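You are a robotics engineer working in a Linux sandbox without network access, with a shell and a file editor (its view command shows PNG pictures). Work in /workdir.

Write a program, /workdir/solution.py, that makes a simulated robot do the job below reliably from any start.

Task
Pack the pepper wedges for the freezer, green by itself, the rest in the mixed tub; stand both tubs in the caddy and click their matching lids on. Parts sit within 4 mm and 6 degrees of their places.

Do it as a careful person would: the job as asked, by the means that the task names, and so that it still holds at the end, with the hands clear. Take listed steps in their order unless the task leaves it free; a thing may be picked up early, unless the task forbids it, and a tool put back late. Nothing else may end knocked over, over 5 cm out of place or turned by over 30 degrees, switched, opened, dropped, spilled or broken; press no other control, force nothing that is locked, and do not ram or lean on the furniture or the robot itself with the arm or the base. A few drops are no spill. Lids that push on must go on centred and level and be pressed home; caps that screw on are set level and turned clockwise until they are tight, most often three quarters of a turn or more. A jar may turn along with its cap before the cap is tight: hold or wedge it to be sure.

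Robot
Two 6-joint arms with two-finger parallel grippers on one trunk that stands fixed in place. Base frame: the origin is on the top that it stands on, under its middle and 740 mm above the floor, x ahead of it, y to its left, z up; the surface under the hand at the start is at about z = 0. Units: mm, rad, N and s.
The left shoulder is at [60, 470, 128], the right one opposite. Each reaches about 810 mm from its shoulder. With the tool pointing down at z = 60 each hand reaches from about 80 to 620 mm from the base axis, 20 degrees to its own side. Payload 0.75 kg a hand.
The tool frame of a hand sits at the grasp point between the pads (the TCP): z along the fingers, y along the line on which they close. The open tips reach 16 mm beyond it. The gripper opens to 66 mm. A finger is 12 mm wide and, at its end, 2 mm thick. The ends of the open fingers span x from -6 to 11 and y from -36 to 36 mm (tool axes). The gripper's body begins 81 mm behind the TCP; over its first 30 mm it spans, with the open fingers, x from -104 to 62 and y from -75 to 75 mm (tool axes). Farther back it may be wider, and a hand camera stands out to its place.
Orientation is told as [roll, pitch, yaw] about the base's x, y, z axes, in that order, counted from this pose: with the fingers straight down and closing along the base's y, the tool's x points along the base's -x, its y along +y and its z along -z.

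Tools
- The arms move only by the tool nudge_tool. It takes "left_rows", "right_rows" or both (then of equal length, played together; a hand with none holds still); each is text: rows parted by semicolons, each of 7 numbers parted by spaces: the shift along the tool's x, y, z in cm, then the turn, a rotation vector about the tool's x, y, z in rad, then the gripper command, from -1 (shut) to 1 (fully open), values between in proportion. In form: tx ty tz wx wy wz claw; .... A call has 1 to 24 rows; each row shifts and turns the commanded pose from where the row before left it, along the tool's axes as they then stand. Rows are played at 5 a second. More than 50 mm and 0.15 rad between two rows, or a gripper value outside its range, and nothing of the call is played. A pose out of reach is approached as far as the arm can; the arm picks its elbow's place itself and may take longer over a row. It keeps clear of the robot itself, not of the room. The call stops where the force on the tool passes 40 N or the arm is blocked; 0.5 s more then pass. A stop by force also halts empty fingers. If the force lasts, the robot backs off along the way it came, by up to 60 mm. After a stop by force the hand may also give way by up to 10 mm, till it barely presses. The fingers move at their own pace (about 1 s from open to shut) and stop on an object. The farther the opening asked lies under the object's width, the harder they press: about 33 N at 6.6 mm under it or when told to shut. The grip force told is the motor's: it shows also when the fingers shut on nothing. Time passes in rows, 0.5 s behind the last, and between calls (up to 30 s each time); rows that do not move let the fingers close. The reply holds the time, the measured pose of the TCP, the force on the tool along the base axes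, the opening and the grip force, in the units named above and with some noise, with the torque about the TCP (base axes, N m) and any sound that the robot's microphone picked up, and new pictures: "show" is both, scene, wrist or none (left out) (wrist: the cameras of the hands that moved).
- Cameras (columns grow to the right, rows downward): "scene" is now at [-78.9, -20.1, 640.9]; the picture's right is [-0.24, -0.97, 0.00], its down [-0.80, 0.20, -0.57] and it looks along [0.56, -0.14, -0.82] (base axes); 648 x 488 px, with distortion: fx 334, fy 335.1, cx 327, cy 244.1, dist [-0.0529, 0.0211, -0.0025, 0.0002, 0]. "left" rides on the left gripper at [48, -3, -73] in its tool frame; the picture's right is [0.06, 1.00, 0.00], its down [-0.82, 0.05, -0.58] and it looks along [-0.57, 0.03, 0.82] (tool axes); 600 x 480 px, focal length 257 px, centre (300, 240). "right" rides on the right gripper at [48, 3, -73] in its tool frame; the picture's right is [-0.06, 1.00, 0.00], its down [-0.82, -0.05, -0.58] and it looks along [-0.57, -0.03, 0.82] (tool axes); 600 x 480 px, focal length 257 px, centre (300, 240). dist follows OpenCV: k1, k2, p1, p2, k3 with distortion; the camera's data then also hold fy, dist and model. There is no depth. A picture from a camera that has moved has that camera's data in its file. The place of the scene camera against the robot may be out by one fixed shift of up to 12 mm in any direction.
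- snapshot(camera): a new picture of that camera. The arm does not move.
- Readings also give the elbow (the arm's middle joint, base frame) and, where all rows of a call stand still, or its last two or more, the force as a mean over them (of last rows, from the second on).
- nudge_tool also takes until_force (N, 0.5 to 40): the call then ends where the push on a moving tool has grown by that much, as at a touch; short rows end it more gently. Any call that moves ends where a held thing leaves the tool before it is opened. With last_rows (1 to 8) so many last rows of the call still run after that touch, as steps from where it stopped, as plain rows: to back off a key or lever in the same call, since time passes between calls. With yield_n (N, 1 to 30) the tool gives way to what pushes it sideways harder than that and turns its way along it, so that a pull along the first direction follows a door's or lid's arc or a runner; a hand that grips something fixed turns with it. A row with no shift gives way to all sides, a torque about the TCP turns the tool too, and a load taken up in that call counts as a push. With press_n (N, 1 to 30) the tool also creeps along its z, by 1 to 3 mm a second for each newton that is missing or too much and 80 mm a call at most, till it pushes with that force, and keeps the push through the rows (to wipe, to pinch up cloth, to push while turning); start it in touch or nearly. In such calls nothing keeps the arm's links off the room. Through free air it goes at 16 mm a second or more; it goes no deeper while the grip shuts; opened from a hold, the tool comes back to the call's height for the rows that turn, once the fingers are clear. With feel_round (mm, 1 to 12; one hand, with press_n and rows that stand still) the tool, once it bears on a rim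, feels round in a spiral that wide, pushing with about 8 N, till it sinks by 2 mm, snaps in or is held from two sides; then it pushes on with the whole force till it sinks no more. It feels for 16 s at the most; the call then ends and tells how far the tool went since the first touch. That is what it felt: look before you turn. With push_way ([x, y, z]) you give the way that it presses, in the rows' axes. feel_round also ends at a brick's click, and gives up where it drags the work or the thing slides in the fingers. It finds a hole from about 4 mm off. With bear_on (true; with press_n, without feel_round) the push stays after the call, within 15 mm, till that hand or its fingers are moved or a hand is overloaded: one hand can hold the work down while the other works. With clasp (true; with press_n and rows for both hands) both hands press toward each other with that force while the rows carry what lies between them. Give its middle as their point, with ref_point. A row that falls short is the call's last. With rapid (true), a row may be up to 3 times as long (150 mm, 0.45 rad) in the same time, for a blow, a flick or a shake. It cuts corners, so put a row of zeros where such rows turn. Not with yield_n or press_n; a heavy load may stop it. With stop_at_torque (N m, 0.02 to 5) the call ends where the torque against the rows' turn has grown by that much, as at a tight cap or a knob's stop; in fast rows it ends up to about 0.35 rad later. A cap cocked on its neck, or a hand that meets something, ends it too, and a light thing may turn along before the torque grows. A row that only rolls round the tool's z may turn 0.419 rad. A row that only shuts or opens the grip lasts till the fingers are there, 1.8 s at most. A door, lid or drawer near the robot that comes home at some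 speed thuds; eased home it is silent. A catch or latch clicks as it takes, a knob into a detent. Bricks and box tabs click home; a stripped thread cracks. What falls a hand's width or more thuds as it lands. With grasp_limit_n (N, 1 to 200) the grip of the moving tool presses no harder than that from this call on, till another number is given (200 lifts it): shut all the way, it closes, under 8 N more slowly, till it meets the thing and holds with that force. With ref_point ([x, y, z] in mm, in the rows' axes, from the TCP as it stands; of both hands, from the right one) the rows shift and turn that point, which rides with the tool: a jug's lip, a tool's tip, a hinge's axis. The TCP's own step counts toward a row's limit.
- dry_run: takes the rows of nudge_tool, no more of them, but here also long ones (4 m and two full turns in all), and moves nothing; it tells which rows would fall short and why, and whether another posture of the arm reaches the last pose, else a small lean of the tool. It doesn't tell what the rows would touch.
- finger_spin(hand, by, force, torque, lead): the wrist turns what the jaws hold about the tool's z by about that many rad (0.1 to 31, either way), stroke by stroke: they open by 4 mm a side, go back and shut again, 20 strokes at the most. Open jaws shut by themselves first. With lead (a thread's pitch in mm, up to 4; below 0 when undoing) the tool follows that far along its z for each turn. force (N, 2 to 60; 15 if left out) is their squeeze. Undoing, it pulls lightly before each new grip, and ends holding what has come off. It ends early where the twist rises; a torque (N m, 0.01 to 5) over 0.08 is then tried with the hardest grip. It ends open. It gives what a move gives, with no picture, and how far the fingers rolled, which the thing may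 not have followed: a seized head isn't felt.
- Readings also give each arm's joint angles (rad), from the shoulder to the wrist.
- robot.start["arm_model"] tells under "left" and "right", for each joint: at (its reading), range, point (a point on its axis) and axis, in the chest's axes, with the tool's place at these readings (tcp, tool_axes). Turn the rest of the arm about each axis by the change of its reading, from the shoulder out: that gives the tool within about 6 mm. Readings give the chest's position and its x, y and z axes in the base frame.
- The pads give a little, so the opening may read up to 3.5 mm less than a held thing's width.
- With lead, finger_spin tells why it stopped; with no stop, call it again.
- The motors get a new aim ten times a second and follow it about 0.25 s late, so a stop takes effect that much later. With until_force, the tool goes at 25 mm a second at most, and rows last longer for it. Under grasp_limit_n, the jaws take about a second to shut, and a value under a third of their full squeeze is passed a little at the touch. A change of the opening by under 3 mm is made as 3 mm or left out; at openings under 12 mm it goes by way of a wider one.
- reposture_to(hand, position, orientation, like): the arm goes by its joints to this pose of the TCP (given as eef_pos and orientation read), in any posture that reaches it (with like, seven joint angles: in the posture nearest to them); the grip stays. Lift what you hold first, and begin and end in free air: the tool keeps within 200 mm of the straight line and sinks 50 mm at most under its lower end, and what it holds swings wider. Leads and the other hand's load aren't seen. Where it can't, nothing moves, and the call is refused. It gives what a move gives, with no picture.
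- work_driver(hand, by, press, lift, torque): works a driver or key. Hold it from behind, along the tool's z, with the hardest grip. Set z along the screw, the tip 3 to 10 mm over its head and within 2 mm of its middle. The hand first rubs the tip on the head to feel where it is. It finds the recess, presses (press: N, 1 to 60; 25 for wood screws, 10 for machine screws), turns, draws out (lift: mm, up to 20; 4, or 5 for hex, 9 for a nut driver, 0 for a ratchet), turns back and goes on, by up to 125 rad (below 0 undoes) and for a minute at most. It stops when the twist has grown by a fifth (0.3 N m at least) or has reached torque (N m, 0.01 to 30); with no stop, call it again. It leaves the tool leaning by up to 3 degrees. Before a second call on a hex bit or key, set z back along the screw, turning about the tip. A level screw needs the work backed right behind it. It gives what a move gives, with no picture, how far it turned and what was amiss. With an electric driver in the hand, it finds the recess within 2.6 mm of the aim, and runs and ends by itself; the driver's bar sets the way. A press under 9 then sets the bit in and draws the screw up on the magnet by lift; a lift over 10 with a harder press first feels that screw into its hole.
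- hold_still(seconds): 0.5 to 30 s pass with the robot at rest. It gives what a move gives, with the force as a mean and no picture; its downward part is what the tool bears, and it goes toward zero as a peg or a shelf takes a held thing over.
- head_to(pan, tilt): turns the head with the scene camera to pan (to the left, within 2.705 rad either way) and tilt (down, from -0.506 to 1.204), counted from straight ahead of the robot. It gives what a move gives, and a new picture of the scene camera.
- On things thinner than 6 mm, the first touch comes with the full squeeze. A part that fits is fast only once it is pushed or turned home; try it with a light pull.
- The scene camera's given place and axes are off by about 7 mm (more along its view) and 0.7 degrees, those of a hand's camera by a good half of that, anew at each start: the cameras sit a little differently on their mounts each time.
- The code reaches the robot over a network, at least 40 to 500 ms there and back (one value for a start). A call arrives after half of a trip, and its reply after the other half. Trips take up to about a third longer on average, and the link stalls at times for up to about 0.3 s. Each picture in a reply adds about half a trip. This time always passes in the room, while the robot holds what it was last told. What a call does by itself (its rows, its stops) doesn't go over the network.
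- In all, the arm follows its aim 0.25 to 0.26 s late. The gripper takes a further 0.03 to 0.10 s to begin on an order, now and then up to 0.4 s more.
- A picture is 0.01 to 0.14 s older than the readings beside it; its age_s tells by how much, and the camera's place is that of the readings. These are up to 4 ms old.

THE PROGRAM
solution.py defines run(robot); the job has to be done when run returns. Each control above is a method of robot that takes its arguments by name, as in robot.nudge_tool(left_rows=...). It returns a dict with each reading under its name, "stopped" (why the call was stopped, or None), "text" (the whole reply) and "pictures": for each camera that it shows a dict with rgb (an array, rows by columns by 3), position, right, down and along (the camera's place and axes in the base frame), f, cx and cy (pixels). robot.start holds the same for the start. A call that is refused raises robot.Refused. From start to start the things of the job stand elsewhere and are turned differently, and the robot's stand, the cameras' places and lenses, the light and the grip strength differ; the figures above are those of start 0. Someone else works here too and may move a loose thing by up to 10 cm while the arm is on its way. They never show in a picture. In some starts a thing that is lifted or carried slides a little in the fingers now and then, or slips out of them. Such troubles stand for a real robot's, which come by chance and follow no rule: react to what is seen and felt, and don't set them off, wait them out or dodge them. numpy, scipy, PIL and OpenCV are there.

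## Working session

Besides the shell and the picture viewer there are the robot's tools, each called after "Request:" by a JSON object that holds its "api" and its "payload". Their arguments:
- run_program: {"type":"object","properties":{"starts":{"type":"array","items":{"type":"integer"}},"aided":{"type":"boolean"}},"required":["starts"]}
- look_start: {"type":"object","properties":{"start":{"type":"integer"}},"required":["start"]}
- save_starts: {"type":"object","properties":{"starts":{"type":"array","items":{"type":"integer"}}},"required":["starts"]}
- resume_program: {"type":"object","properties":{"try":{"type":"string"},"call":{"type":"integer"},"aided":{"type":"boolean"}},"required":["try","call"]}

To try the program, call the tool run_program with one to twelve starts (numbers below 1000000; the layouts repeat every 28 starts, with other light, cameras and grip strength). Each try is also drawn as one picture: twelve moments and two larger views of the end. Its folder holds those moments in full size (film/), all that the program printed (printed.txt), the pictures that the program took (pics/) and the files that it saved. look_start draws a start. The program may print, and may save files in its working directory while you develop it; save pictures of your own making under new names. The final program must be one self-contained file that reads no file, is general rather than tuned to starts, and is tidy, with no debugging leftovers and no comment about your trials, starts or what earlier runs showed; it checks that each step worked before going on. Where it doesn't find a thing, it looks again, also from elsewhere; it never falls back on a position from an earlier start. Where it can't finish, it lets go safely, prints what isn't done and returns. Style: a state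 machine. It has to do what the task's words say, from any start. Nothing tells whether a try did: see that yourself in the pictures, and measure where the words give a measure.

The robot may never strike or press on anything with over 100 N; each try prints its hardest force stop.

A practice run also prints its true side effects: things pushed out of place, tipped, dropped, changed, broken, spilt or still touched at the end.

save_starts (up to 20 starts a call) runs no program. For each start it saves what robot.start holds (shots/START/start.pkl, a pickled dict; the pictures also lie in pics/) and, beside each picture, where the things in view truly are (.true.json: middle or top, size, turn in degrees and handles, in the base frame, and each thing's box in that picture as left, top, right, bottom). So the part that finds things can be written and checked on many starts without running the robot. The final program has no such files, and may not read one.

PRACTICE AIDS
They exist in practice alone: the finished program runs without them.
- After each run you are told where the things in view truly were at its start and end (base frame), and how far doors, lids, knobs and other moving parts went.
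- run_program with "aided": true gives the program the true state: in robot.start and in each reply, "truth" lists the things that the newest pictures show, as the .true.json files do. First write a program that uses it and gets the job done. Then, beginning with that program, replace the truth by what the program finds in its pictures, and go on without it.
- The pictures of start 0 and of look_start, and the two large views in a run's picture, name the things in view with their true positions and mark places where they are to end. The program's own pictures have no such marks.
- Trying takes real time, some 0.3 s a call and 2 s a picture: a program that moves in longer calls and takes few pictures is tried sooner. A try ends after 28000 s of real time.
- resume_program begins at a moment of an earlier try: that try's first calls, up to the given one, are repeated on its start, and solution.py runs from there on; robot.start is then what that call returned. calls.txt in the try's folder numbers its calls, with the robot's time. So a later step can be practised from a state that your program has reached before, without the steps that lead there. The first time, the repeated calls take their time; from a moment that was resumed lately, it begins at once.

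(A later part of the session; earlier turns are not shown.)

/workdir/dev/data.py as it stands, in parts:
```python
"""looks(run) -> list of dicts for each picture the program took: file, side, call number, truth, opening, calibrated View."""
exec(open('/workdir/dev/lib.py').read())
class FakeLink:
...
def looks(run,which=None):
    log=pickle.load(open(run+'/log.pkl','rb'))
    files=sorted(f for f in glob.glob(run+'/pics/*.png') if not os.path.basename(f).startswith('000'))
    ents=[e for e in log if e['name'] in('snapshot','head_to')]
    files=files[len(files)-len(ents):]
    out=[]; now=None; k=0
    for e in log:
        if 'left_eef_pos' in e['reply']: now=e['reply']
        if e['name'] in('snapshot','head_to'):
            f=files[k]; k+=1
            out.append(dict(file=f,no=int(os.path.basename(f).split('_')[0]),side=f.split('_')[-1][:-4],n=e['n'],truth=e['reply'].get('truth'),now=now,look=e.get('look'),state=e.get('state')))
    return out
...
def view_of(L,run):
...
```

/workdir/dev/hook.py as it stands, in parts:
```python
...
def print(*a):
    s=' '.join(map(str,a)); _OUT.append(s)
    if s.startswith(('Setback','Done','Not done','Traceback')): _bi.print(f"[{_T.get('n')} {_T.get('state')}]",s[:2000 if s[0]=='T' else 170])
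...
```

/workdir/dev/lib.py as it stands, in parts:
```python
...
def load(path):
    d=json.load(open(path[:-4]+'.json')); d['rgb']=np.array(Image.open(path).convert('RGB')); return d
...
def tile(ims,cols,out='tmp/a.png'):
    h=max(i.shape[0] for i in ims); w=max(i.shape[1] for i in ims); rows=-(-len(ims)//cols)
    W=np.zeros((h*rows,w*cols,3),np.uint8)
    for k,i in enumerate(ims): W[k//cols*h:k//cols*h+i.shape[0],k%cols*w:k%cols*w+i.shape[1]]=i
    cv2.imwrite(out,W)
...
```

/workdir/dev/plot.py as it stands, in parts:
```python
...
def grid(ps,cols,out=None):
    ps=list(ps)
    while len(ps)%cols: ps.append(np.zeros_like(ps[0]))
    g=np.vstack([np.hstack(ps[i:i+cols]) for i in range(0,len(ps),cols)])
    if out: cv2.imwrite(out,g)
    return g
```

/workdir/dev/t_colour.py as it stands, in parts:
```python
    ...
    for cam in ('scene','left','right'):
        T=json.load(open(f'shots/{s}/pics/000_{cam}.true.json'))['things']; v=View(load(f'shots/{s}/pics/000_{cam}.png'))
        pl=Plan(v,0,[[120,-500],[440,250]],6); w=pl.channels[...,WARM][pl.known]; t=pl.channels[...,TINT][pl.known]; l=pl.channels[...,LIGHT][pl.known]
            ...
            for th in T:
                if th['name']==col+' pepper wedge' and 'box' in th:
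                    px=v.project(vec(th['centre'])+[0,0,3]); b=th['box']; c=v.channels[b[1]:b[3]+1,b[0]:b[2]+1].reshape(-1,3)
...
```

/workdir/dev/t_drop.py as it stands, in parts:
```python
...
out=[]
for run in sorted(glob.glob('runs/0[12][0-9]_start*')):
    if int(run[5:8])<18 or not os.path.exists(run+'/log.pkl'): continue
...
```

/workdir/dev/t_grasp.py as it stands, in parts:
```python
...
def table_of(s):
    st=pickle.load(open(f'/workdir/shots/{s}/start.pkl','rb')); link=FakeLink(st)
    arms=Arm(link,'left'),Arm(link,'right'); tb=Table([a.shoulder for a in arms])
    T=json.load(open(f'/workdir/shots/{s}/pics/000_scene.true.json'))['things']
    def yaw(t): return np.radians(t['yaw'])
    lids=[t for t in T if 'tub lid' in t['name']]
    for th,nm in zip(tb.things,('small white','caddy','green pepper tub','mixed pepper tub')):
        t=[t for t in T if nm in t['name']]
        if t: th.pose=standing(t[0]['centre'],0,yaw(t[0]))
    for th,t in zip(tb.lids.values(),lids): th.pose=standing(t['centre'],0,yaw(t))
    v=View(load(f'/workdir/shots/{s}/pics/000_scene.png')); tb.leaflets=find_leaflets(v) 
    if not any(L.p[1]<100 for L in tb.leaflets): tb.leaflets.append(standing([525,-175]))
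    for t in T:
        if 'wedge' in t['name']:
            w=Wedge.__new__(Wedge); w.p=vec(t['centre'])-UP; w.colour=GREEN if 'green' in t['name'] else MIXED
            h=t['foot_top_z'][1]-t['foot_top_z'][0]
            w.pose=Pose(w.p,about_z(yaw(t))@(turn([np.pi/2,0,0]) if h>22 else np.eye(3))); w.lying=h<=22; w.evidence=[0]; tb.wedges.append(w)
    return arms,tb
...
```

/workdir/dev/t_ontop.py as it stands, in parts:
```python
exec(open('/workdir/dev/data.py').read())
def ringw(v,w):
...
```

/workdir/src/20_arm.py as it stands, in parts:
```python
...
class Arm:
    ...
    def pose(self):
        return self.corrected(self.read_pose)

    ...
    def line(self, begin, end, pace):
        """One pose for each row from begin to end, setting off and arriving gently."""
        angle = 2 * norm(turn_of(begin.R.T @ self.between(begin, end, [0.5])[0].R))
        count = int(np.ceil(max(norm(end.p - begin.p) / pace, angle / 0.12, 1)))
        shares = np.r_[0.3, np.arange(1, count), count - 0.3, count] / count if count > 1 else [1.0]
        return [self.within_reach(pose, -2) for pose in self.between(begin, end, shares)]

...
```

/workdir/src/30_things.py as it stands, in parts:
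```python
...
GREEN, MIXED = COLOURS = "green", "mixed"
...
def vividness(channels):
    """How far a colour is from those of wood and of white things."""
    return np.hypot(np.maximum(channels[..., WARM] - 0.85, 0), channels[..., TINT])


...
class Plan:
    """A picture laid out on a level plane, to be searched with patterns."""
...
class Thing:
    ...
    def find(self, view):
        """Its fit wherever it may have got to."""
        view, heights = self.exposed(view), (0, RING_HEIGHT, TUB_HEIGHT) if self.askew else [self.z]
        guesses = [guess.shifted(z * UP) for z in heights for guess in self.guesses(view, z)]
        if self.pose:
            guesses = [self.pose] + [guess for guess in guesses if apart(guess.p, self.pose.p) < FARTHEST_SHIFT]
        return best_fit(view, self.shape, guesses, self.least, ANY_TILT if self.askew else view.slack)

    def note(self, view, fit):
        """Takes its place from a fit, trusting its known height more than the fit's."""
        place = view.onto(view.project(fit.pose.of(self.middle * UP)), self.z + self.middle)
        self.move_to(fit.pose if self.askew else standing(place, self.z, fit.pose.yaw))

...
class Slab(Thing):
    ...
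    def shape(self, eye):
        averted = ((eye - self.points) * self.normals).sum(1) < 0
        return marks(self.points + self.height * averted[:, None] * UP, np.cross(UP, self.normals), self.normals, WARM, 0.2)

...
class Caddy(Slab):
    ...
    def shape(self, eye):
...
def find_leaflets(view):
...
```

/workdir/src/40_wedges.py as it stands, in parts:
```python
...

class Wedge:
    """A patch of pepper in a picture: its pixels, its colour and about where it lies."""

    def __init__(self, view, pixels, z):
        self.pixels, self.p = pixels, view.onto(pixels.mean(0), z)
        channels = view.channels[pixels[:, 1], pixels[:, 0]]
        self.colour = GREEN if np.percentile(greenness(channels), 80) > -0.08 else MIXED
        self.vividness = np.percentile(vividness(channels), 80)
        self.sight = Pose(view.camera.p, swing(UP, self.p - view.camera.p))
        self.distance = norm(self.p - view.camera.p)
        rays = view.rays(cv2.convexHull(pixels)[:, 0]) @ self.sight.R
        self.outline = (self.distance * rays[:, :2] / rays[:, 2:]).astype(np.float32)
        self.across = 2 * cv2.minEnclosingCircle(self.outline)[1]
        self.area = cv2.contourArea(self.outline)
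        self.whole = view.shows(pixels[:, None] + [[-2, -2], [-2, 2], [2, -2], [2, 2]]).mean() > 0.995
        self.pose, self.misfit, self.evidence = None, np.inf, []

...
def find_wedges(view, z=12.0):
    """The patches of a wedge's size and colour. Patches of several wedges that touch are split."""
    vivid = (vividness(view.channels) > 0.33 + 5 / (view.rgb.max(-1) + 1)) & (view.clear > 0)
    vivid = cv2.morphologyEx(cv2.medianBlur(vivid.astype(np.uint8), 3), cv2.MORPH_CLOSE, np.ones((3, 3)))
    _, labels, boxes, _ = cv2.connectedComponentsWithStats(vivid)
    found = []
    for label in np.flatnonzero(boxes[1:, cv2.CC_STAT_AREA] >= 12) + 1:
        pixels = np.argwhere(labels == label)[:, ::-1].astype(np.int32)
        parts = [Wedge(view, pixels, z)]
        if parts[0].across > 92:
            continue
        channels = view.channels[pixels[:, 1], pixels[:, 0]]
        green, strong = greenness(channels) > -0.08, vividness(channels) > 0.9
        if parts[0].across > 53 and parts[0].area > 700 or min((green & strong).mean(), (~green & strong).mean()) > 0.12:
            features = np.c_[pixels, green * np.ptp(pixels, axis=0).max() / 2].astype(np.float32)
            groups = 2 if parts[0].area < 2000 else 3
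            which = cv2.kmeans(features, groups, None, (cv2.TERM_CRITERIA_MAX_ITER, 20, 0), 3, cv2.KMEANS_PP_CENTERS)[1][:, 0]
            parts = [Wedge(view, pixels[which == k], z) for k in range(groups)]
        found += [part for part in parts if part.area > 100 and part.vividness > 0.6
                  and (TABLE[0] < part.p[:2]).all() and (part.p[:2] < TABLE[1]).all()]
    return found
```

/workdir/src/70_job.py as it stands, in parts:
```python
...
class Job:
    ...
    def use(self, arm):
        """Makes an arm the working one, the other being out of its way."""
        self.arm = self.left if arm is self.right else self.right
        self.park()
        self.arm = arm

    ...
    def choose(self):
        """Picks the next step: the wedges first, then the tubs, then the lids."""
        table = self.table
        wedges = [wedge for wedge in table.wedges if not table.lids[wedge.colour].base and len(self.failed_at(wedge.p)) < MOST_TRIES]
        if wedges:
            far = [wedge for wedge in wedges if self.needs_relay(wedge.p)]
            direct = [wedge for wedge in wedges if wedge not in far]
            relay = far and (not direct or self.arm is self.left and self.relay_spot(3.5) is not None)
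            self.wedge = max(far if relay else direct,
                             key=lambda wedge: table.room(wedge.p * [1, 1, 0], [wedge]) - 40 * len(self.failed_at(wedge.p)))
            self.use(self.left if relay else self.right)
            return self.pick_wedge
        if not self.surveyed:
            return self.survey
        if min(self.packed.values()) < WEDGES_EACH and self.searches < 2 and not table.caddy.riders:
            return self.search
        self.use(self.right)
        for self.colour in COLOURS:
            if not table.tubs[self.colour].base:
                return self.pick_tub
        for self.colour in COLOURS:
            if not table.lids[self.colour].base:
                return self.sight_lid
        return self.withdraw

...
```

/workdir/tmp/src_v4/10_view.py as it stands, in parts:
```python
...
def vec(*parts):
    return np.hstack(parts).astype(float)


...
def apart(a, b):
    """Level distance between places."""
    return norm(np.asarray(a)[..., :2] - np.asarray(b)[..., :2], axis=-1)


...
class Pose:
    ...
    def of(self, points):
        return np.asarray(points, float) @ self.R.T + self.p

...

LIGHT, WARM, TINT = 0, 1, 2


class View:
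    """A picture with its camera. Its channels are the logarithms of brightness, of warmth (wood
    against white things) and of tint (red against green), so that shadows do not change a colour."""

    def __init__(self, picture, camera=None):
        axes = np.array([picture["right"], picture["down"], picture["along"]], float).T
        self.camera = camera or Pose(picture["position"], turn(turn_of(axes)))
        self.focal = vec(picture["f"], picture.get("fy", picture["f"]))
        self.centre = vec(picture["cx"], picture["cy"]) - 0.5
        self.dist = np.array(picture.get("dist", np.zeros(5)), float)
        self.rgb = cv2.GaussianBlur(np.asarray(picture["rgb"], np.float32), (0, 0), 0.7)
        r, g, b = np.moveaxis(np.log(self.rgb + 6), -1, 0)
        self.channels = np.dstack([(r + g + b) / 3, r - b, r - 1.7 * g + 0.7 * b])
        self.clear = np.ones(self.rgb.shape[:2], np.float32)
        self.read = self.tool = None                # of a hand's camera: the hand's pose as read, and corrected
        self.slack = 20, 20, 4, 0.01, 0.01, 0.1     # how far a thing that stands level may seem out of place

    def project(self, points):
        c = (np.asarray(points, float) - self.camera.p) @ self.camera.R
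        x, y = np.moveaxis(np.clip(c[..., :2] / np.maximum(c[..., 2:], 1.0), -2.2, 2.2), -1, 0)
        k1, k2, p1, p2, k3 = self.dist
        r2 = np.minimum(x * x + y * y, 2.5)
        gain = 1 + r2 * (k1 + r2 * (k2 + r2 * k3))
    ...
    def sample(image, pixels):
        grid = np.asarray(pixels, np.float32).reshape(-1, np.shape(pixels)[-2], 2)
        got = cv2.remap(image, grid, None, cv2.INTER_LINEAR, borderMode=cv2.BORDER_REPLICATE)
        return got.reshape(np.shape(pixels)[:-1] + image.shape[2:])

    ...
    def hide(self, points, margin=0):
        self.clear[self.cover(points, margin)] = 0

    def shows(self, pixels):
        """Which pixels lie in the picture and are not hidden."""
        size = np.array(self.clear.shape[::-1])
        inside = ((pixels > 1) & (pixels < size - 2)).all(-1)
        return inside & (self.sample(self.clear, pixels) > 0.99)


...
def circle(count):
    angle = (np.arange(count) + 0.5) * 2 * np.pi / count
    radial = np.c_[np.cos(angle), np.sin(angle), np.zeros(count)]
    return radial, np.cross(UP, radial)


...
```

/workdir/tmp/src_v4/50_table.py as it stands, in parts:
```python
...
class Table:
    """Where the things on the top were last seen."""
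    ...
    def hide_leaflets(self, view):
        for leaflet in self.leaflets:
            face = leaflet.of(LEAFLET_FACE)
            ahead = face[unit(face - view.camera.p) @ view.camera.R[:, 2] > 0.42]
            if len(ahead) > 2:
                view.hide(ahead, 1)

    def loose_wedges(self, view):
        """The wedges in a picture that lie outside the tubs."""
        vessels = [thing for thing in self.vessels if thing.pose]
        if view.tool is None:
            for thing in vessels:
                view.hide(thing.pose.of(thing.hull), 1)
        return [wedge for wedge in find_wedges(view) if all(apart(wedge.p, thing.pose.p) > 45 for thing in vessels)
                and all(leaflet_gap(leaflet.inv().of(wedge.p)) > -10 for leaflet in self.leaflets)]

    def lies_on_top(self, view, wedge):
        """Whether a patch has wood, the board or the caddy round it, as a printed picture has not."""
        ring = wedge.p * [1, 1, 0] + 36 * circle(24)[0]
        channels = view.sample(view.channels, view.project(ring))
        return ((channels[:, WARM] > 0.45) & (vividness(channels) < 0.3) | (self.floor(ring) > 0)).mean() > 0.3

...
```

```bash
cd /workdir; python3 - <<'E'
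exec(open('/workdir/dev/lib.py').read())
ims=[]
for s in (1041,1018,1011,1024):
  for cam in ('scene','left'):
    T=json.load(open(f'shots/{s}/pics/000_{cam}.true.json'))['things']; im=cv2.imread(f'shots/{s}/pics/000_{cam}.png')
    B=np.array([t['box'] for t in T if 'wedge' in t['name'] and 'box' in t]); c=(B[:,:2].min(0)+B[:,2:].max(0))//2
    h=90 if cam=='scene' else 150
    x0,y0=np.clip(c-h,0,[im.shape[1]-2*h,im.shape[0]-2*h]); crop=im[y0:y0+2*h,x0:x0+2*h]
    crop=cv2.resize(crop,(450,450),interpolation=cv2.INTER_CUBIC); cv2.putText(crop,f'{s} {cam}',(3,14),0,.5,(255,0,0)); ims.append(crop)
    for t in T:
        if 'box' in t and ('yellow pepper w' in t['name'] or 'orange pepper w' in t['name']):
            b=t['box']; p=im[b[1]:b[3]+1,b[0]:b[2]+1,::-1].reshape(-1,3).astype(float); o=np.argsort(-(np.log(p[:,0]+6)-np.log(p[:,2]+6)))
            print(s,cam,t['name'][:6],[p[o[int(len(o)*q)]].astype(int).tolist() for q in(.05,.2,.4,.55,.9)])
tile(ims,4)
E
```

```text
1041 scene orange [[216, 102, 44], [245, 143, 78], [244, 154, 89], [240, 177, 140], [233, 217, 196]]
1041 scene yellow [[76, 41, 3], [111, 80, 40], [44, 33, 20], [43, 33, 23], [228, 212, 191]]
1041 left orange [[161, 79, 25], [255, 153, 72], [247, 154, 89], [255, 168, 100], [255, 254, 234]]
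1041 left yellow [[252, 169, 11], [254, 200, 66], [255, 217, 88], [255, 224, 111], [255, 250, 226]]
1018 scene orange [[232, 100, 13], [255, 123, 40], [252, 128, 55], [255, 138, 67], [116, 96, 77]]
1018 scene yellow [[152, 104, 24], [255, 205, 72], [255, 209, 86], [221, 162, 88], [255, 244, 218]]
1018 left yellow [[255, 175, 28], [240, 173, 58], [254, 217, 85], [255, 185, 103], [253, 241, 219]]
1011 scene orange [[190, 78, 15], [228, 109, 52], [209, 135, 97], [220, 174, 153], [204, 197, 183]]
1011 scene yellow [[224, 152, 25], [167, 116, 47], [210, 164, 98], [212, 175, 132], [219, 210, 196]]
1011 left orange [[255, 107, 2], [253, 105, 18], [253, 128, 44], [242, 127, 61], [255, 244, 220]]
1011 left yellow [[255, 165, 9], [203, 120, 31], [253, 200, 56], [184, 118, 59], [255, 246, 214]]
1024 scene orange [[193, 75, 8], [234, 104, 28], [168, 88, 44], [210, 147, 110], [139, 131, 123]]
1024 scene yellow [[229, 155, 31], [236, 175, 61], [234, 187, 87], [230, 179, 91], [255, 223, 131]]
1024 left orange [[194, 74, 0], [158, 61, 1], [177, 68, 13], [192, 100, 60], [186, 178, 173]]
1024 left yellow [[36, 17, 0], [217, 155, 48], [115, 77, 31], [122, 84, 39], [40, 29, 25]]
```

View /workdir/tmp/a.png

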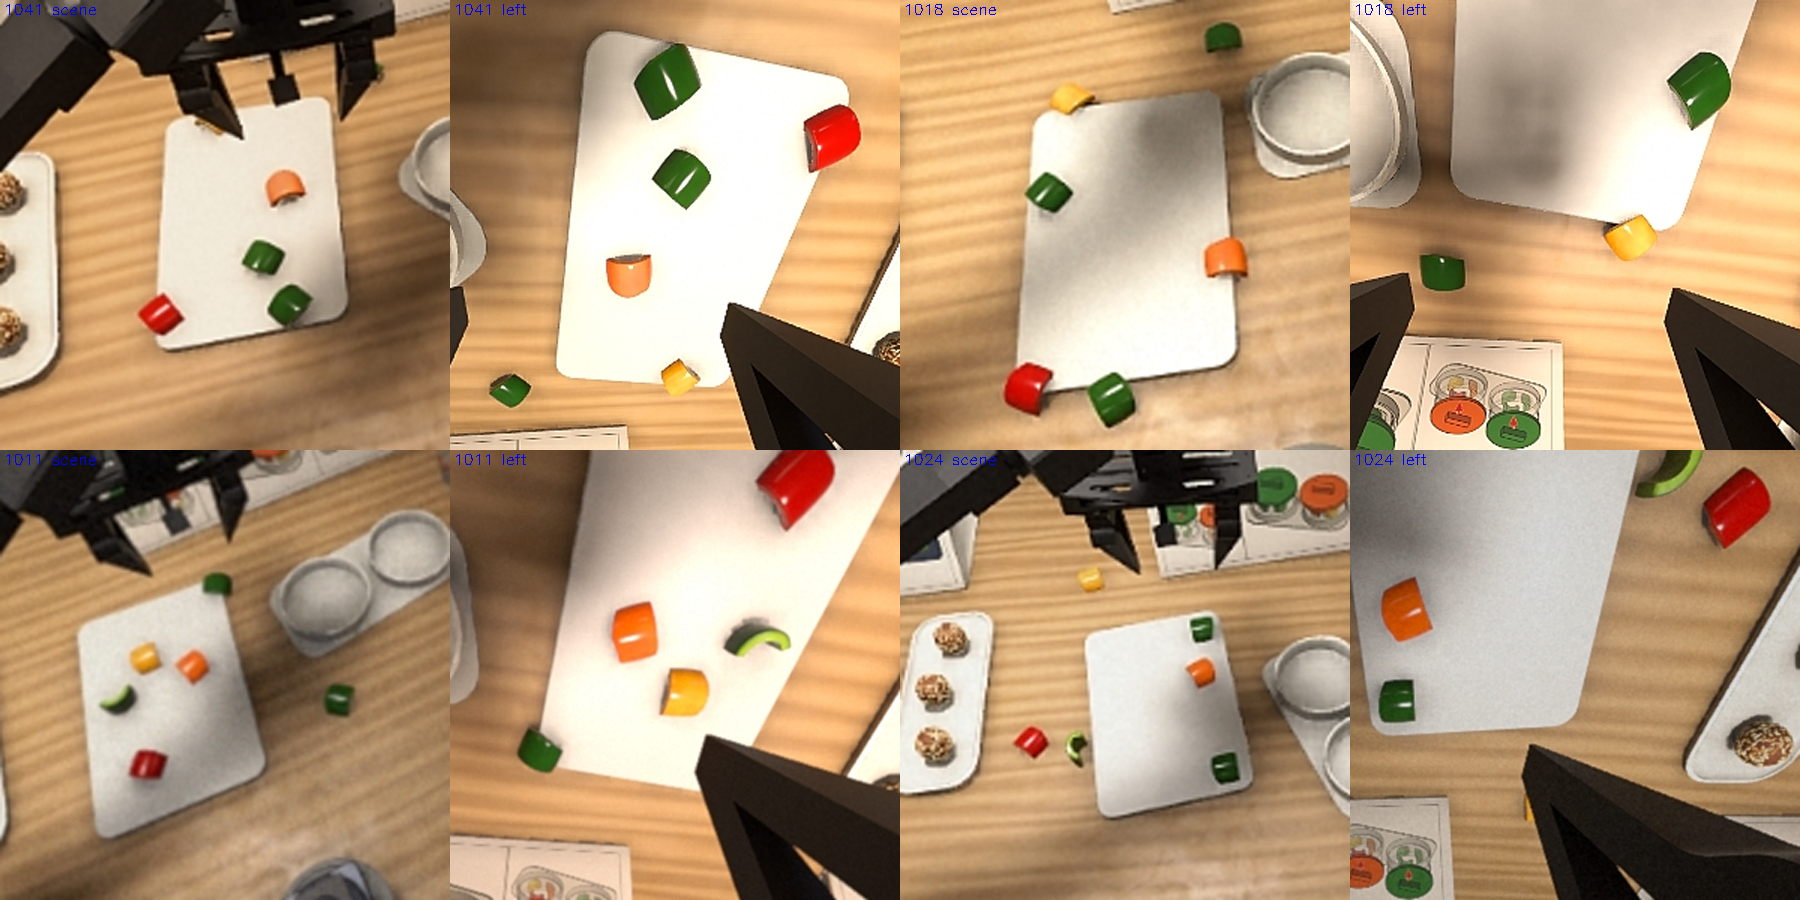

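```bash
cd /workdir; cat > dev/t_colour2.py <<'E'
from lib import *
import matplotlib; matplotlib.use('Agg'); import matplotlib.pyplot as plt
S=sorted(int(s) for s in os.listdir('shots')); rng=np.random.default_rng(0)
D={k:[] for k in ('wood','yellow','orange','red','green')}
for s in S:
    for cam in ('scene','left','right'):
        T=json.load(open(f'shots/{s}/pics/000_{cam}.true.json'))['things']; v=View(load(f'shots/{s}/pics/000_{cam}.png'))
        ch=v.channels; m=(ch[...,WARM]>.3)&(ch[...,WARM]<1)&(np.abs(ch[...,TINT])<.15)&(ch[...,LIGHT]>4.2)
        med=np.median(ch[m],0)*[0,1,1]
        for t in T:
            if 'box' in t:
                b=t['box']; v.clear[max(b[1]-5,0):b[3]+6,max(b[0]-5,0):b[2]+6]=0
        pl=Plan(v,0,[[120,-500],[400,250]],4); k=pl.known
        R=v.sample(v.rgb,v.project(pl.points))[...,0]
        a=np.c_[R[k],(pl.channels[k]-med)[:,1:],np.full(k.sum(),cam=='scene')]; D['wood'].append(a[rng.permutation(len(a))[:1500]])
        for t in T:
            if 'pepper wedge' in t['name'] and 'box' in t and t['size'][2]<30:
                pts=vec(t['centre'])+np.c_[rng.uniform(-7,7,(30,2)),np.full(30,4)]; px=v.project(pts)
                b=t['box']; px+= (np.array([b[0]+b[2],b[1]+b[3]])/2-v.project(vec(t['centre'])))
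                c=v.sample(ch,px)-med; r=v.sample(v.rgb,px)[:,0]
                D[t['name'].split()[0]].append(np.c_[r,c[:,1:],np.full(30,cam=='scene')])
D={k:np.vstack(v) for k,v in D.items()}; pickle.dump(D,open('tmp/colour.pkl','wb'))
f,ax=plt.subplots(2,3,figsize=(18,11))
for row in (0,1):
  for k,c in (('wood','k'),('yellow','y'),('orange','darkorange'),('red','r'),('green','g')):
    d=D[k]; d=d[d[:,3]==1-row]; z=1 if k=='wood' else 4
    ax[row,0].scatter(d[:,0],d[:,1],s=z,c=c,alpha=.4); 
    e=d[d[:,0]>190]; ax[row,1].scatter(e[:,1],e[:,2],s=z,c=c,alpha=.4)
    e=d[(d[:,0]<=190)&(d[:,0]>20)]; ax[row,2].scatter(e[:,1],e[:,2],s=z,c=c,alpha=.4)
  ax[row,0].set_ylim(-.8,1.5); ax[row,0].set_xlabel('R'); ax[row,0].set_ylabel('warm-wood')
  for a in ax[row,1:]: a.set_xlim(-.8,1.5); a.set_ylim(-1.2,1.2); a.set_xlabel('warm'); a.set_ylabel('tint')
  for a in ax[row]: a.grid()
plt.tight_layout(); plt.savefig('tmp/a.png',dpi=90)
E
python3 dev/t_colour2.py
```

```text
Traceback (most recent call last):
  File "/workdir/dev/t_colour2.py", line 2, in <module>
    import matplotlib; matplotlib.use('Agg'); import matplotlib.pyplot as plt
    ^^^^^^^^^^^^^^^^^
ModuleNotFoundError: No module named 'matplotlib'
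```

View /workdir/tmp/a.png

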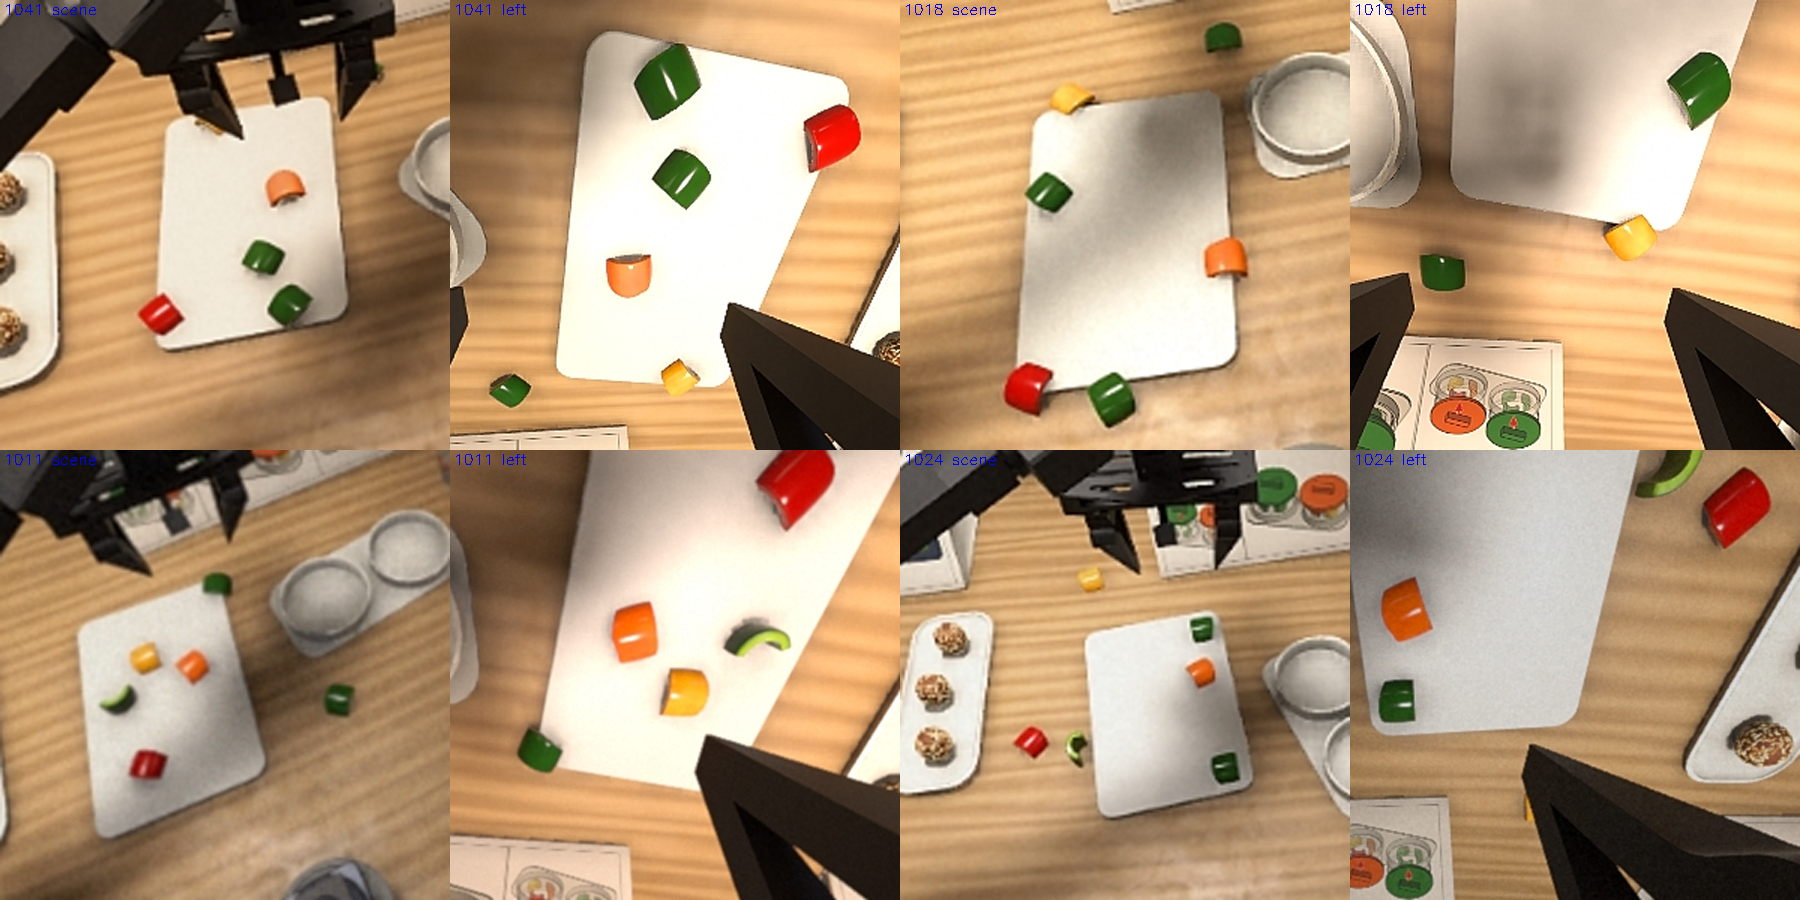

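```bash
cd /workdir; python3 - <<'E'
s=open('dev/t_colour2.py').read()
s=s.replace("import matplotlib; matplotlib.use('Agg'); import matplotlib.pyplot as plt\n","")
s=s[:s.index("f,ax=")]
s+='''
def panel(sel,xs,ys,xr,yr,title):
    im=np.full((480,560,3),255,np.uint8)
    X=lambda x:((x-xr[0])/(xr[1]-xr[0])*560); Y=lambda y:(480-(y-yr[0])/(yr[1]-yr[0])*480)
    for g in np.arange(-2,2,.2): cv2.line(im,(0,int(Y(g))),(560,int(Y(g))),(220,220,220)); cv2.putText(im,'%.1f'%g,(0,int(Y(g))),0,.35,0)
    for g in (np.arange(-2,2,.2) if xr[1]<9 else np.arange(0,256,32)): cv2.line(im,(int(X(g)),0),(int(X(g)),480),(220,220,220)); cv2.putText(im,'%.1f'%g,(int(X(g)),475),0,.3,0)
    for k,c in (('wood',(0,0,0)),('yellow',(0,200,220)),('orange',(0,120,255)),('red',(0,0,200)),('green',(0,160,0))):
        d=D[k]; d=d[sel(d)]
        for x,y in zip(X(d[:,xs]),Y(d[:,ys])): cv2.circle(im,(int(x),int(y)),0 if k=='wood' else 1,c,-1)
    cv2.putText(im,title,(40,14),0,.5,(255,0,0)); return im
ims=[]
for sc in (1,0):
    ims+=[panel(lambda d:d[:,3]==sc,0,1,(0,260),(-.8,1.5),f'scene={sc} R vs warm'),panel(lambda d:(d[:,3]==sc)&(d[:,0]>190),1,2,(-.8,1.4),(-1,1),'bright warm vs tint'),panel(lambda d:(d[:,3]==sc)&(d[:,0]<=190)&(d[:,0]>20),1,2,(-.8,1.4),(-1,1),'dim warm vs tint')]
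tile(ims,3)
'''
open('dev/t_colour2.py','w').write(s)
E
python3 dev/t_colour2.py && echo ok
```

```text
ok
```

View /workdir/tmp/a.png

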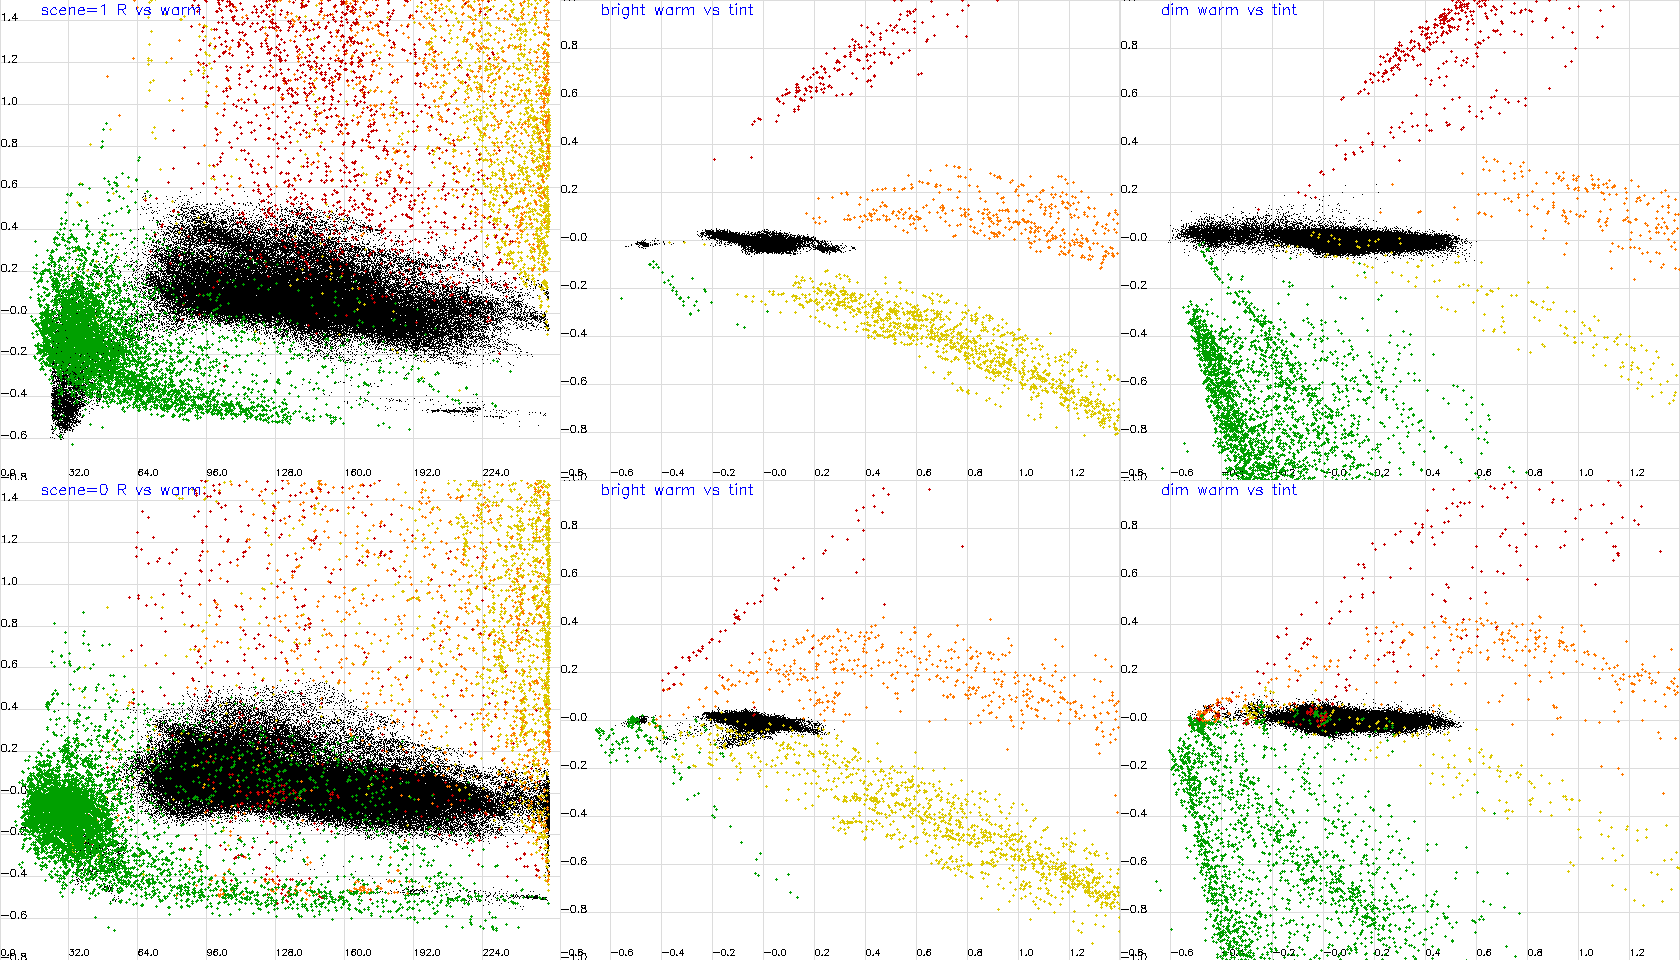

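```bash
cd /workdir; cp -r src tmp/src_v5; cat > dev/t_wedges.py <<'E'
"""recall of wedges in stored pictures: python3 dev/t_wedges.py [srcdir]"""
import sys
sys.path.insert(0,'/workdir/dev')
src=sys.argv[1] if len(sys.argv)>1 else 'src'
code=open('/workdir/dev/data.py').read().replace("exec(open('/workdir/dev/lib.py').read())","exec(open('/workdir/dev/lib.py').read().replace('/workdir/src/','/workdir/%s/'))"%src)
exec(code)
import collections
N=collections.Counter(); bad=[]; areas=collections.defaultdict(list)
def judge(tag,f,v,T,W,scene):
    TW=[t for t in T if 'pepper wedge' in t['name']]
    tubs=[t for t in T if 'tub' in t['name']]
    for t in TW:
        if any(apart(t['centre'],u['centre'])<55 for u in tubs) or t['centre'][2]>30: continue
        px=v.project(vec(t['centre'])+np.r_[[[0,0,0]],22*circle(8)[0]])
        if not v.shows(px).all() or not scene and apart(t['centre'],v.camera.p)>170: continue
        if (v.sample(v.rgb,px)[1:].max(-1)<55).sum()>1: continue   # behind a hand
        c=t['name'].split()[0]; near=[w for w in W if apart(w.p,t['centre'])<(38 if scene else 30) and (w.colour==GREEN)==(c=='green')]
        N[tag,c,'n']+=1
        if not near: N[tag,c,'miss']+=1; bad.append((f,c,t['centre']))
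        else:
            w=min(near,key=lambda w:apart(w.p,t['centre']))
            if t['foot_top_z'][1]-t['foot_top_z'][0]<17: areas[tag,c].append(w.area)
            if not scene:
                w.fit(t['foot_top_z'][0]); areas[tag+' misfit',c].append(w.misfit)
    for w in W:
        if all(apart(w.p,t['centre'])>40 for t in TW) and (scene or w.whole and all(apart(w.p,u['centre'])>45 for u in tubs) and apart(w.p,v.camera.p)<170 and w.p[0]<430): N[tag,'false','n']+=1; bad.append((f,'false '+w.colour,np.round(w.p)))
def scene(tag,f,T):
    v=View(load(f)); tb=Table([vec(60,470,128),vec(60,-470,128)]); tb.leaflets=find_leaflets(v); tb.hide_leaflets(v)
    for th in tb.things:
        fit=th.find(v); N[tag,th.name,'n']+=1
        if fit: th.note(v,fit)
        else: N[tag,th.name,'miss']+=1
    judge(tag,f,v,T,[w for w in tb.loose_wedges(v) if tb.lies_on_top(v,w)],True)
for s in sorted(os.listdir('shots'),key=int):
    scene('start scene',f'shots/{s}/pics/000_scene.png',json.load(open(f'shots/{s}/pics/000_scene.true.json'))['things'])
    f=f'shots/{s}/pics/000_left.png'; v=View(load(f)); judge('start hand',f,v,json.load(open(f[:-4]+'.true.json'))['things'],find_wedges(v),False)
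for run in sorted(glob.glob('runs/0[12][0-9]_start*')):
    if int(run[5:8])<19 or not os.path.exists(run+'/log.pkl'): continue
    Ls=looks(run); n=int(run.split('start')[1])
    if os.path.exists(f'shots/{n}'): scene('run scene',Ls[0]['file'],json.load(open(f'shots/{n}/pics/000_scene.true.json'))['things'])
    for L in Ls:
        if L['state']=='pick_wedge' and L['truth']: v=view_of(L,run); judge('run hand',L['file'],v,L['truth'],find_wedges(v),False)
for k in sorted({k[:2] for k in N}): 
    a=areas.get(k); m=areas.get((k[0]+' misfit',k[1]))
    print(k,N[k+('n',)],'miss',N[k+('miss',)],a and np.percentile(a,[0,5,50,95]).round(),m and np.percentile(m,[50,95,100]))
for b in bad: print(*b)
E
python3 - <<'E'
def sub(path,old,new):
    s=open(path).read(); assert s.count(old)==1,(path,old,s.count(old)); open(path,'w').write(s.replace(old,new))
V,A,T,W,B,G,J=['src/'+n for n in('10_view.py','20_arm.py','30_things.py','40_wedges.py','50_table.py','60_grasps.py','70_job.py')]
sub(V,"LIGHT, WARM, TINT = 0, 1, 2\n","""LIGHT, WARM, TINT = 0, 1, 2
WOOD_WARMTH = 0.65
WOOD_SAMPLES = np.array([[x, y, 0.0] for x in range(100, 450, 12) for y in range(-600, 350, 12)])
""")
sub(V,'''    against white things) and of tint (red against green), so that shadows do not change a colour."""''',
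'''    against white things) and of tint (red against green), so that shadows do not change a colour.
    The light's and the camera's colour cast are taken out, going by the wooden top."""''')
sub(V,'''how far a thing that stands level may seem out of place
''','''how far a thing that stands level may seem out of place
        pixels = self.project(WOOD_SAMPLES)
        top = self.sample(self.channels, pixels)[self.shows(pixels)]
        wood = top[(top[:, LIGHT] > 4) & (np.abs(top[:, WARM] - WOOD_WARMTH) < 0.33) & (np.abs(top[:, TINT]) < 0.15)]
        if len(wood) > 40:
            self.channels[..., 1:] -= np.median(wood[:, 1:], 0) - [WOOD_WARMTH, 0]
''')
sub(W,'''class Wedge:
    """A patch of pepper in a picture: its pixels, its colour and about where it lies."""

    def __init__(self, view, pixels, z):
''','''def pepperiness(channels, rgb):
    """Like vividness, but keener in bright places, where glare washes yellow and orange out."""
    glare = np.clip((rgb.max(-1) - 130) / 80, 0, 1)
    return np.maximum(vividness(channels), glare * (2 * np.abs(channels[..., TINT]) + channels[..., WARM] - WOOD_WARMTH))


class Wedge:
    """A patch of pepper in a picture: its pixels, its colour and about where it lies."""

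    def __init__(self, view, pixels, z):
''')
sub(W,"np.percentile(vividness(channels), 80)","np.percentile(pepperiness(channels, view.rgb[pixels[:, 1], pixels[:, 0]]), 80)")
sub(W,"vivid = (vividness(view.channels) > 0.33","vivid = (pepperiness(view.channels, view.rgb) > 0.33")
sub(W,"part.area > 100 and part.vividness > 0.6","part.area > 100 and part.vividness > 0.55")
sub(B,"(channels[:, WARM] > 0.45)","(channels[:, WARM] > 0.37)")
sub(B,"view.hide(thing.pose.of(thing.hull), 1)","view.hide(thing.pose.of(thing.hull), 5 if isinstance(thing, Lid) else 1)")
E
(time python3 dev/t_wedges.py tmp/src_v5 > tmp/w_old.txt) 2>&1 | grep real & (python3 dev/t_wedges.py > tmp/w_new.txt); wait; cat tmp/w_old.txt; echo; cat tmp/w_new.txt
```

```text
real	1m52.962s
('run hand', 'green') 272 miss 0 [405. 616. 710. 811.] [0.46 0.82 5.41]
('run hand', 'orange') 95 miss 0 [197. 594. 781. 842.] [0.48 0.76 1.91]
('run hand', 'red') 95 miss 1 [557. 637. 763. 828.] [0.41 0.59 0.66]
('run hand', 'yellow') 103 miss 0 [549. 658. 745. 797.] [0.46 0.62 0.7 ]
('run scene', 'board') 20 miss 0 None None
('run scene', 'caddy') 20 miss 0 None None
('run scene', 'green') 59 miss 1 [253. 413. 551. 707.] None
('run scene', 'green tub') 20 miss 0 None None
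('run scene', "green tub's lid") 20 miss 4 None None
('run scene', 'mixed tub') 20 miss 0 None None
('run scene', "mixed tub's lid") 20 miss 0 None None
('run scene', 'orange') 20 miss 3 [141. 141. 403. 599.] None
('run scene', 'red') 20 miss 1 [603. 610. 678. 733.] None
('run scene', 'yellow') 19 miss 0 [114. 140. 526. 662.] None
('start hand', 'green') 94 miss 1 [582. 597. 690. 765.] [0.48 1.05 3.65]
('start hand', 'orange') 50 miss 0 [146. 578. 730. 819.] [0.37 0.92 3.87]
('start hand', 'red') 10 miss 1 [664. 665. 774. 806.] [0.37 0.86 1.02]
('start hand', 'yellow') 34 miss 0 [471. 560. 636. 723.] [0.56 1.06 1.53]
('start scene', 'board') 68 miss 0 None None
('start scene', 'caddy') 68 miss 0 None None
('start scene', 'green') 185 miss 1 [290. 442. 573. 655.] None
('start scene', 'green tub') 68 miss 0 None None
('start scene', "green tub's lid") 68 miss 4 None None
('start scene', 'mixed tub') 68 miss 0 None None
('start scene', "mixed tub's lid") 68 miss 0 None None
('start scene', 'orange') 68 miss 1 [278. 393. 538. 643.] None
('start scene', 'red') 68 miss 1 [595. 621. 684. 775.] None
('start scene', 'yellow') 62 miss 2 [105. 207. 499. 684.] None
shots/5/pics/000_scene.png yellow [465.0, 83.0, 18.0]
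shots/1013/pics/000_left.png red [275.0, 153.0, 18.0]
shots/1014/pics/000_left.png green [325.0, 144.0, 23.0]
shots/1018/pics/000_scene.png yellow [381.0, 132.0, 12.0]
shots/1023/pics/000_scene.png green [164.0, 72.0, 8.0]
shots/1023/pics/000_scene.png red [183.0, 156.0, 8.0]
shots/1041/pics/000_scene.png orange [363.0, 33.0, 18.0]
runs/020_start6/pics/004_scene.png orange [331.0, 74.0, 18.0]
runs/021_start19/pics/004_scene.png orange [294.0, 57.0, 18.0]
runs/022_start19/pics/004_scene.png orange [294.0, 57.0, 18.0]
runs/022_start21/pics/004_scene.png green [220.0, 65.0, 8.0]
runs/022_start21/pics/004_scene.png red [203.0, 132.0, 8.0]
runs/022_start21/pics/127_right.png red [225.0, 39.0, 15.0]

('run hand', 'false') 3 miss 0 None None
('run hand', 'green') 272 miss 0 [401. 617. 708. 809.] [0.46 0.86 6.71]
('run hand', 'orange') 95 miss 0 [598. 702. 796. 847.] [0.45 0.66 1.23]
('run hand', 'red') 95 miss 1 [556. 638. 755. 833.] [0.42 0.58 0.69]
('run hand', 'yellow') 103 miss 0 [540. 657. 749. 797.] [0.47 0.63 0.72]
('run scene', 'board') 20 miss 0 None None
('run scene', 'caddy') 20 miss 0 None None
('run scene', 'green') 59 miss 0 [293. 451. 551. 708.] None
('run scene', 'green tub') 20 miss 0 None None
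('run scene', "green tub's lid") 20 miss 4 None None
('run scene', 'mixed tub') 20 miss 0 None None
('run scene', "mixed tub's lid") 20 miss 0 None None
('run scene', 'orange') 20 miss 0 [496. 523. 572. 661.] None
('run scene', 'red') 20 miss 0 [654. 663. 716. 757.] None
('run scene', 'yellow') 19 miss 0 [331. 372. 664. 849.] None
('start hand', 'green') 94 miss 1 [581. 590. 690. 764.] [0.49 1.09 3.9 ]
('start hand', 'orange') 50 miss 0 [435. 694. 760. 829.] [0.39 0.67 1.16]
('start hand', 'red') 10 miss 1 [672. 674. 790. 808.] [0.4  0.82 0.99]
('start hand', 'yellow') 34 miss 0 [562. 585. 680. 737.] [0.52 0.81 1.12]
('start scene', 'board') 68 miss 0 None None
('start scene', 'caddy') 68 miss 0 None None
('start scene', 'false') 1 miss 0 None None
('start scene', 'green') 185 miss 0 [336. 450. 573. 661.] None
('start scene', 'green tub') 68 miss 0 None None
('start scene', "green tub's lid") 68 miss 4 None None
('start scene', 'mixed tub') 68 miss 0 None None
('start scene', "mixed tub's lid") 68 miss 0 None None
('start scene', 'orange') 68 miss 0 [392. 468. 584. 668.] None
('start scene', 'red') 68 miss 0 [609. 640. 698. 801.] None
('start scene', 'yellow') 62 miss 1 [222. 385. 598. 804.] None
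shots/5/pics/000_scene.png yellow [465.0, 83.0, 18.0]
shots/23/pics/000_scene.png false mixed [ 573. -371.   12.]
shots/1013/pics/000_left.png red [275.0, 153.0, 18.0]
shots/1014/pics/000_left.png green [325.0, 144.0, 23.0]
runs/020_start6/pics/134_left.png false mixed [412. 348.  12.]
runs/021_start19/pics/169_left.png false mixed [407. 341.  12.]
runs/022_start19/pics/070_left.png false mixed [407. 342.  12.]
runs/022_start21/pics/127_right.png red [225.0, 39.0, 15.0]
```

```bash
cd /workdir; cat > dev/t_false.py <<'E'
exec(open('/workdir/dev/data.py').read())
ims=[]; true=[]
def go(f,v,T,scene=False):
    TW=[t for t in T if 'pepper wedge' in t['name']]; tubs=[t for t in T if 'tub' in t['name']]
    for w in find_wedges(v):
        if not (scene or w.whole and apart(w.p,v.camera.p)<260): continue
        fill=len(w.pixels)/max(cv2.contourArea(cv2.convexHull(w.pixels)),1)
        if any(apart(w.p,t['centre'])<35 for t in TW): true.append((fill,w.vividness,w.area)); continue
        if w.p[1]<260 and not scene or scene and (w.p[1]<260 or w.p[0]>520): continue
        w.fit(0); print(f,w.colour,w.p,'area %.0f across %.0f fill %.2f viv %.2f misfit %.1f'%(w.area,w.across,fill,w.vividness,w.misfit))
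        c=w.pixels.mean(0).astype(int); im=np.clip(v.rgb,0,255).astype(np.uint8)[...,::-1].copy(); im2=im.copy(); im2[w.pixels[:,1],w.pixels[:,0]]=(255,0,255)
        y,x=max(c[1]-50,0),max(c[0]-50,0); ims.append(cv2.resize(np.hstack([im[y:y+100,x:x+100],im2[y:y+100,x:x+100]]),None,fx=1.5,fy=1.5))
for s in sorted(os.listdir('shots'),key=int):
    for cam in('left','scene'):
        f=f'shots/{s}/pics/000_{cam}.png'; go(f,View(load(f)),json.load(open(f[:-4]+'.true.json'))['things'],cam=='scene')
for run in sorted(glob.glob('runs/0[12][0-9]_start*')):
    if int(run[5:8])<19 or not os.path.exists(run+'/log.pkl'): continue
    for L in looks(run):
        if L['side']=='left' and L['truth']: go(L['file'],view_of(L,run),L['truth'])
print('true fill/viv/area',np.percentile(true,[0,1,5,50],axis=0).T)
tile(ims[:30],5)
E
python3 dev/t_false.py
```

```text
shots/1009/pics/000_left.png mixed [306.41 335.06  18.67] area 114 across 16 fill 1.01 viv 0.76 misfit 5.6
shots/1035/pics/000_left.png mixed [593.87 366.     9.91] area 758 across 34 fill 1.06 viv 1.19 misfit 0.8
runs/019_start1/pics/011_left.png green [532.26 384.91  18.67] area 570 across 31 fill 1.03 viv 1.18 misfit 0.6
runs/020_start6/pics/134_left.png mixed [409.54 347.18  18.67] area 121 across 16 fill 0.97 viv 0.59 misfit 5.0
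runs/021_start19/pics/169_left.png mixed [400.4  339.7   18.67] area 209 across 24 fill 0.64 viv 0.73 misfit 2.4
runs/022_start19/pics/070_left.png mixed [400.76 340.48  18.67] area 165 across 23 fill 0.75 viv 0.66 misfit 2.6
true fill/viv/area [[  0.59   0.7    0.89   1.02]
 [  0.66   0.76   0.93   1.71]
 [103.2  222.88 390.8  671.86]]
```

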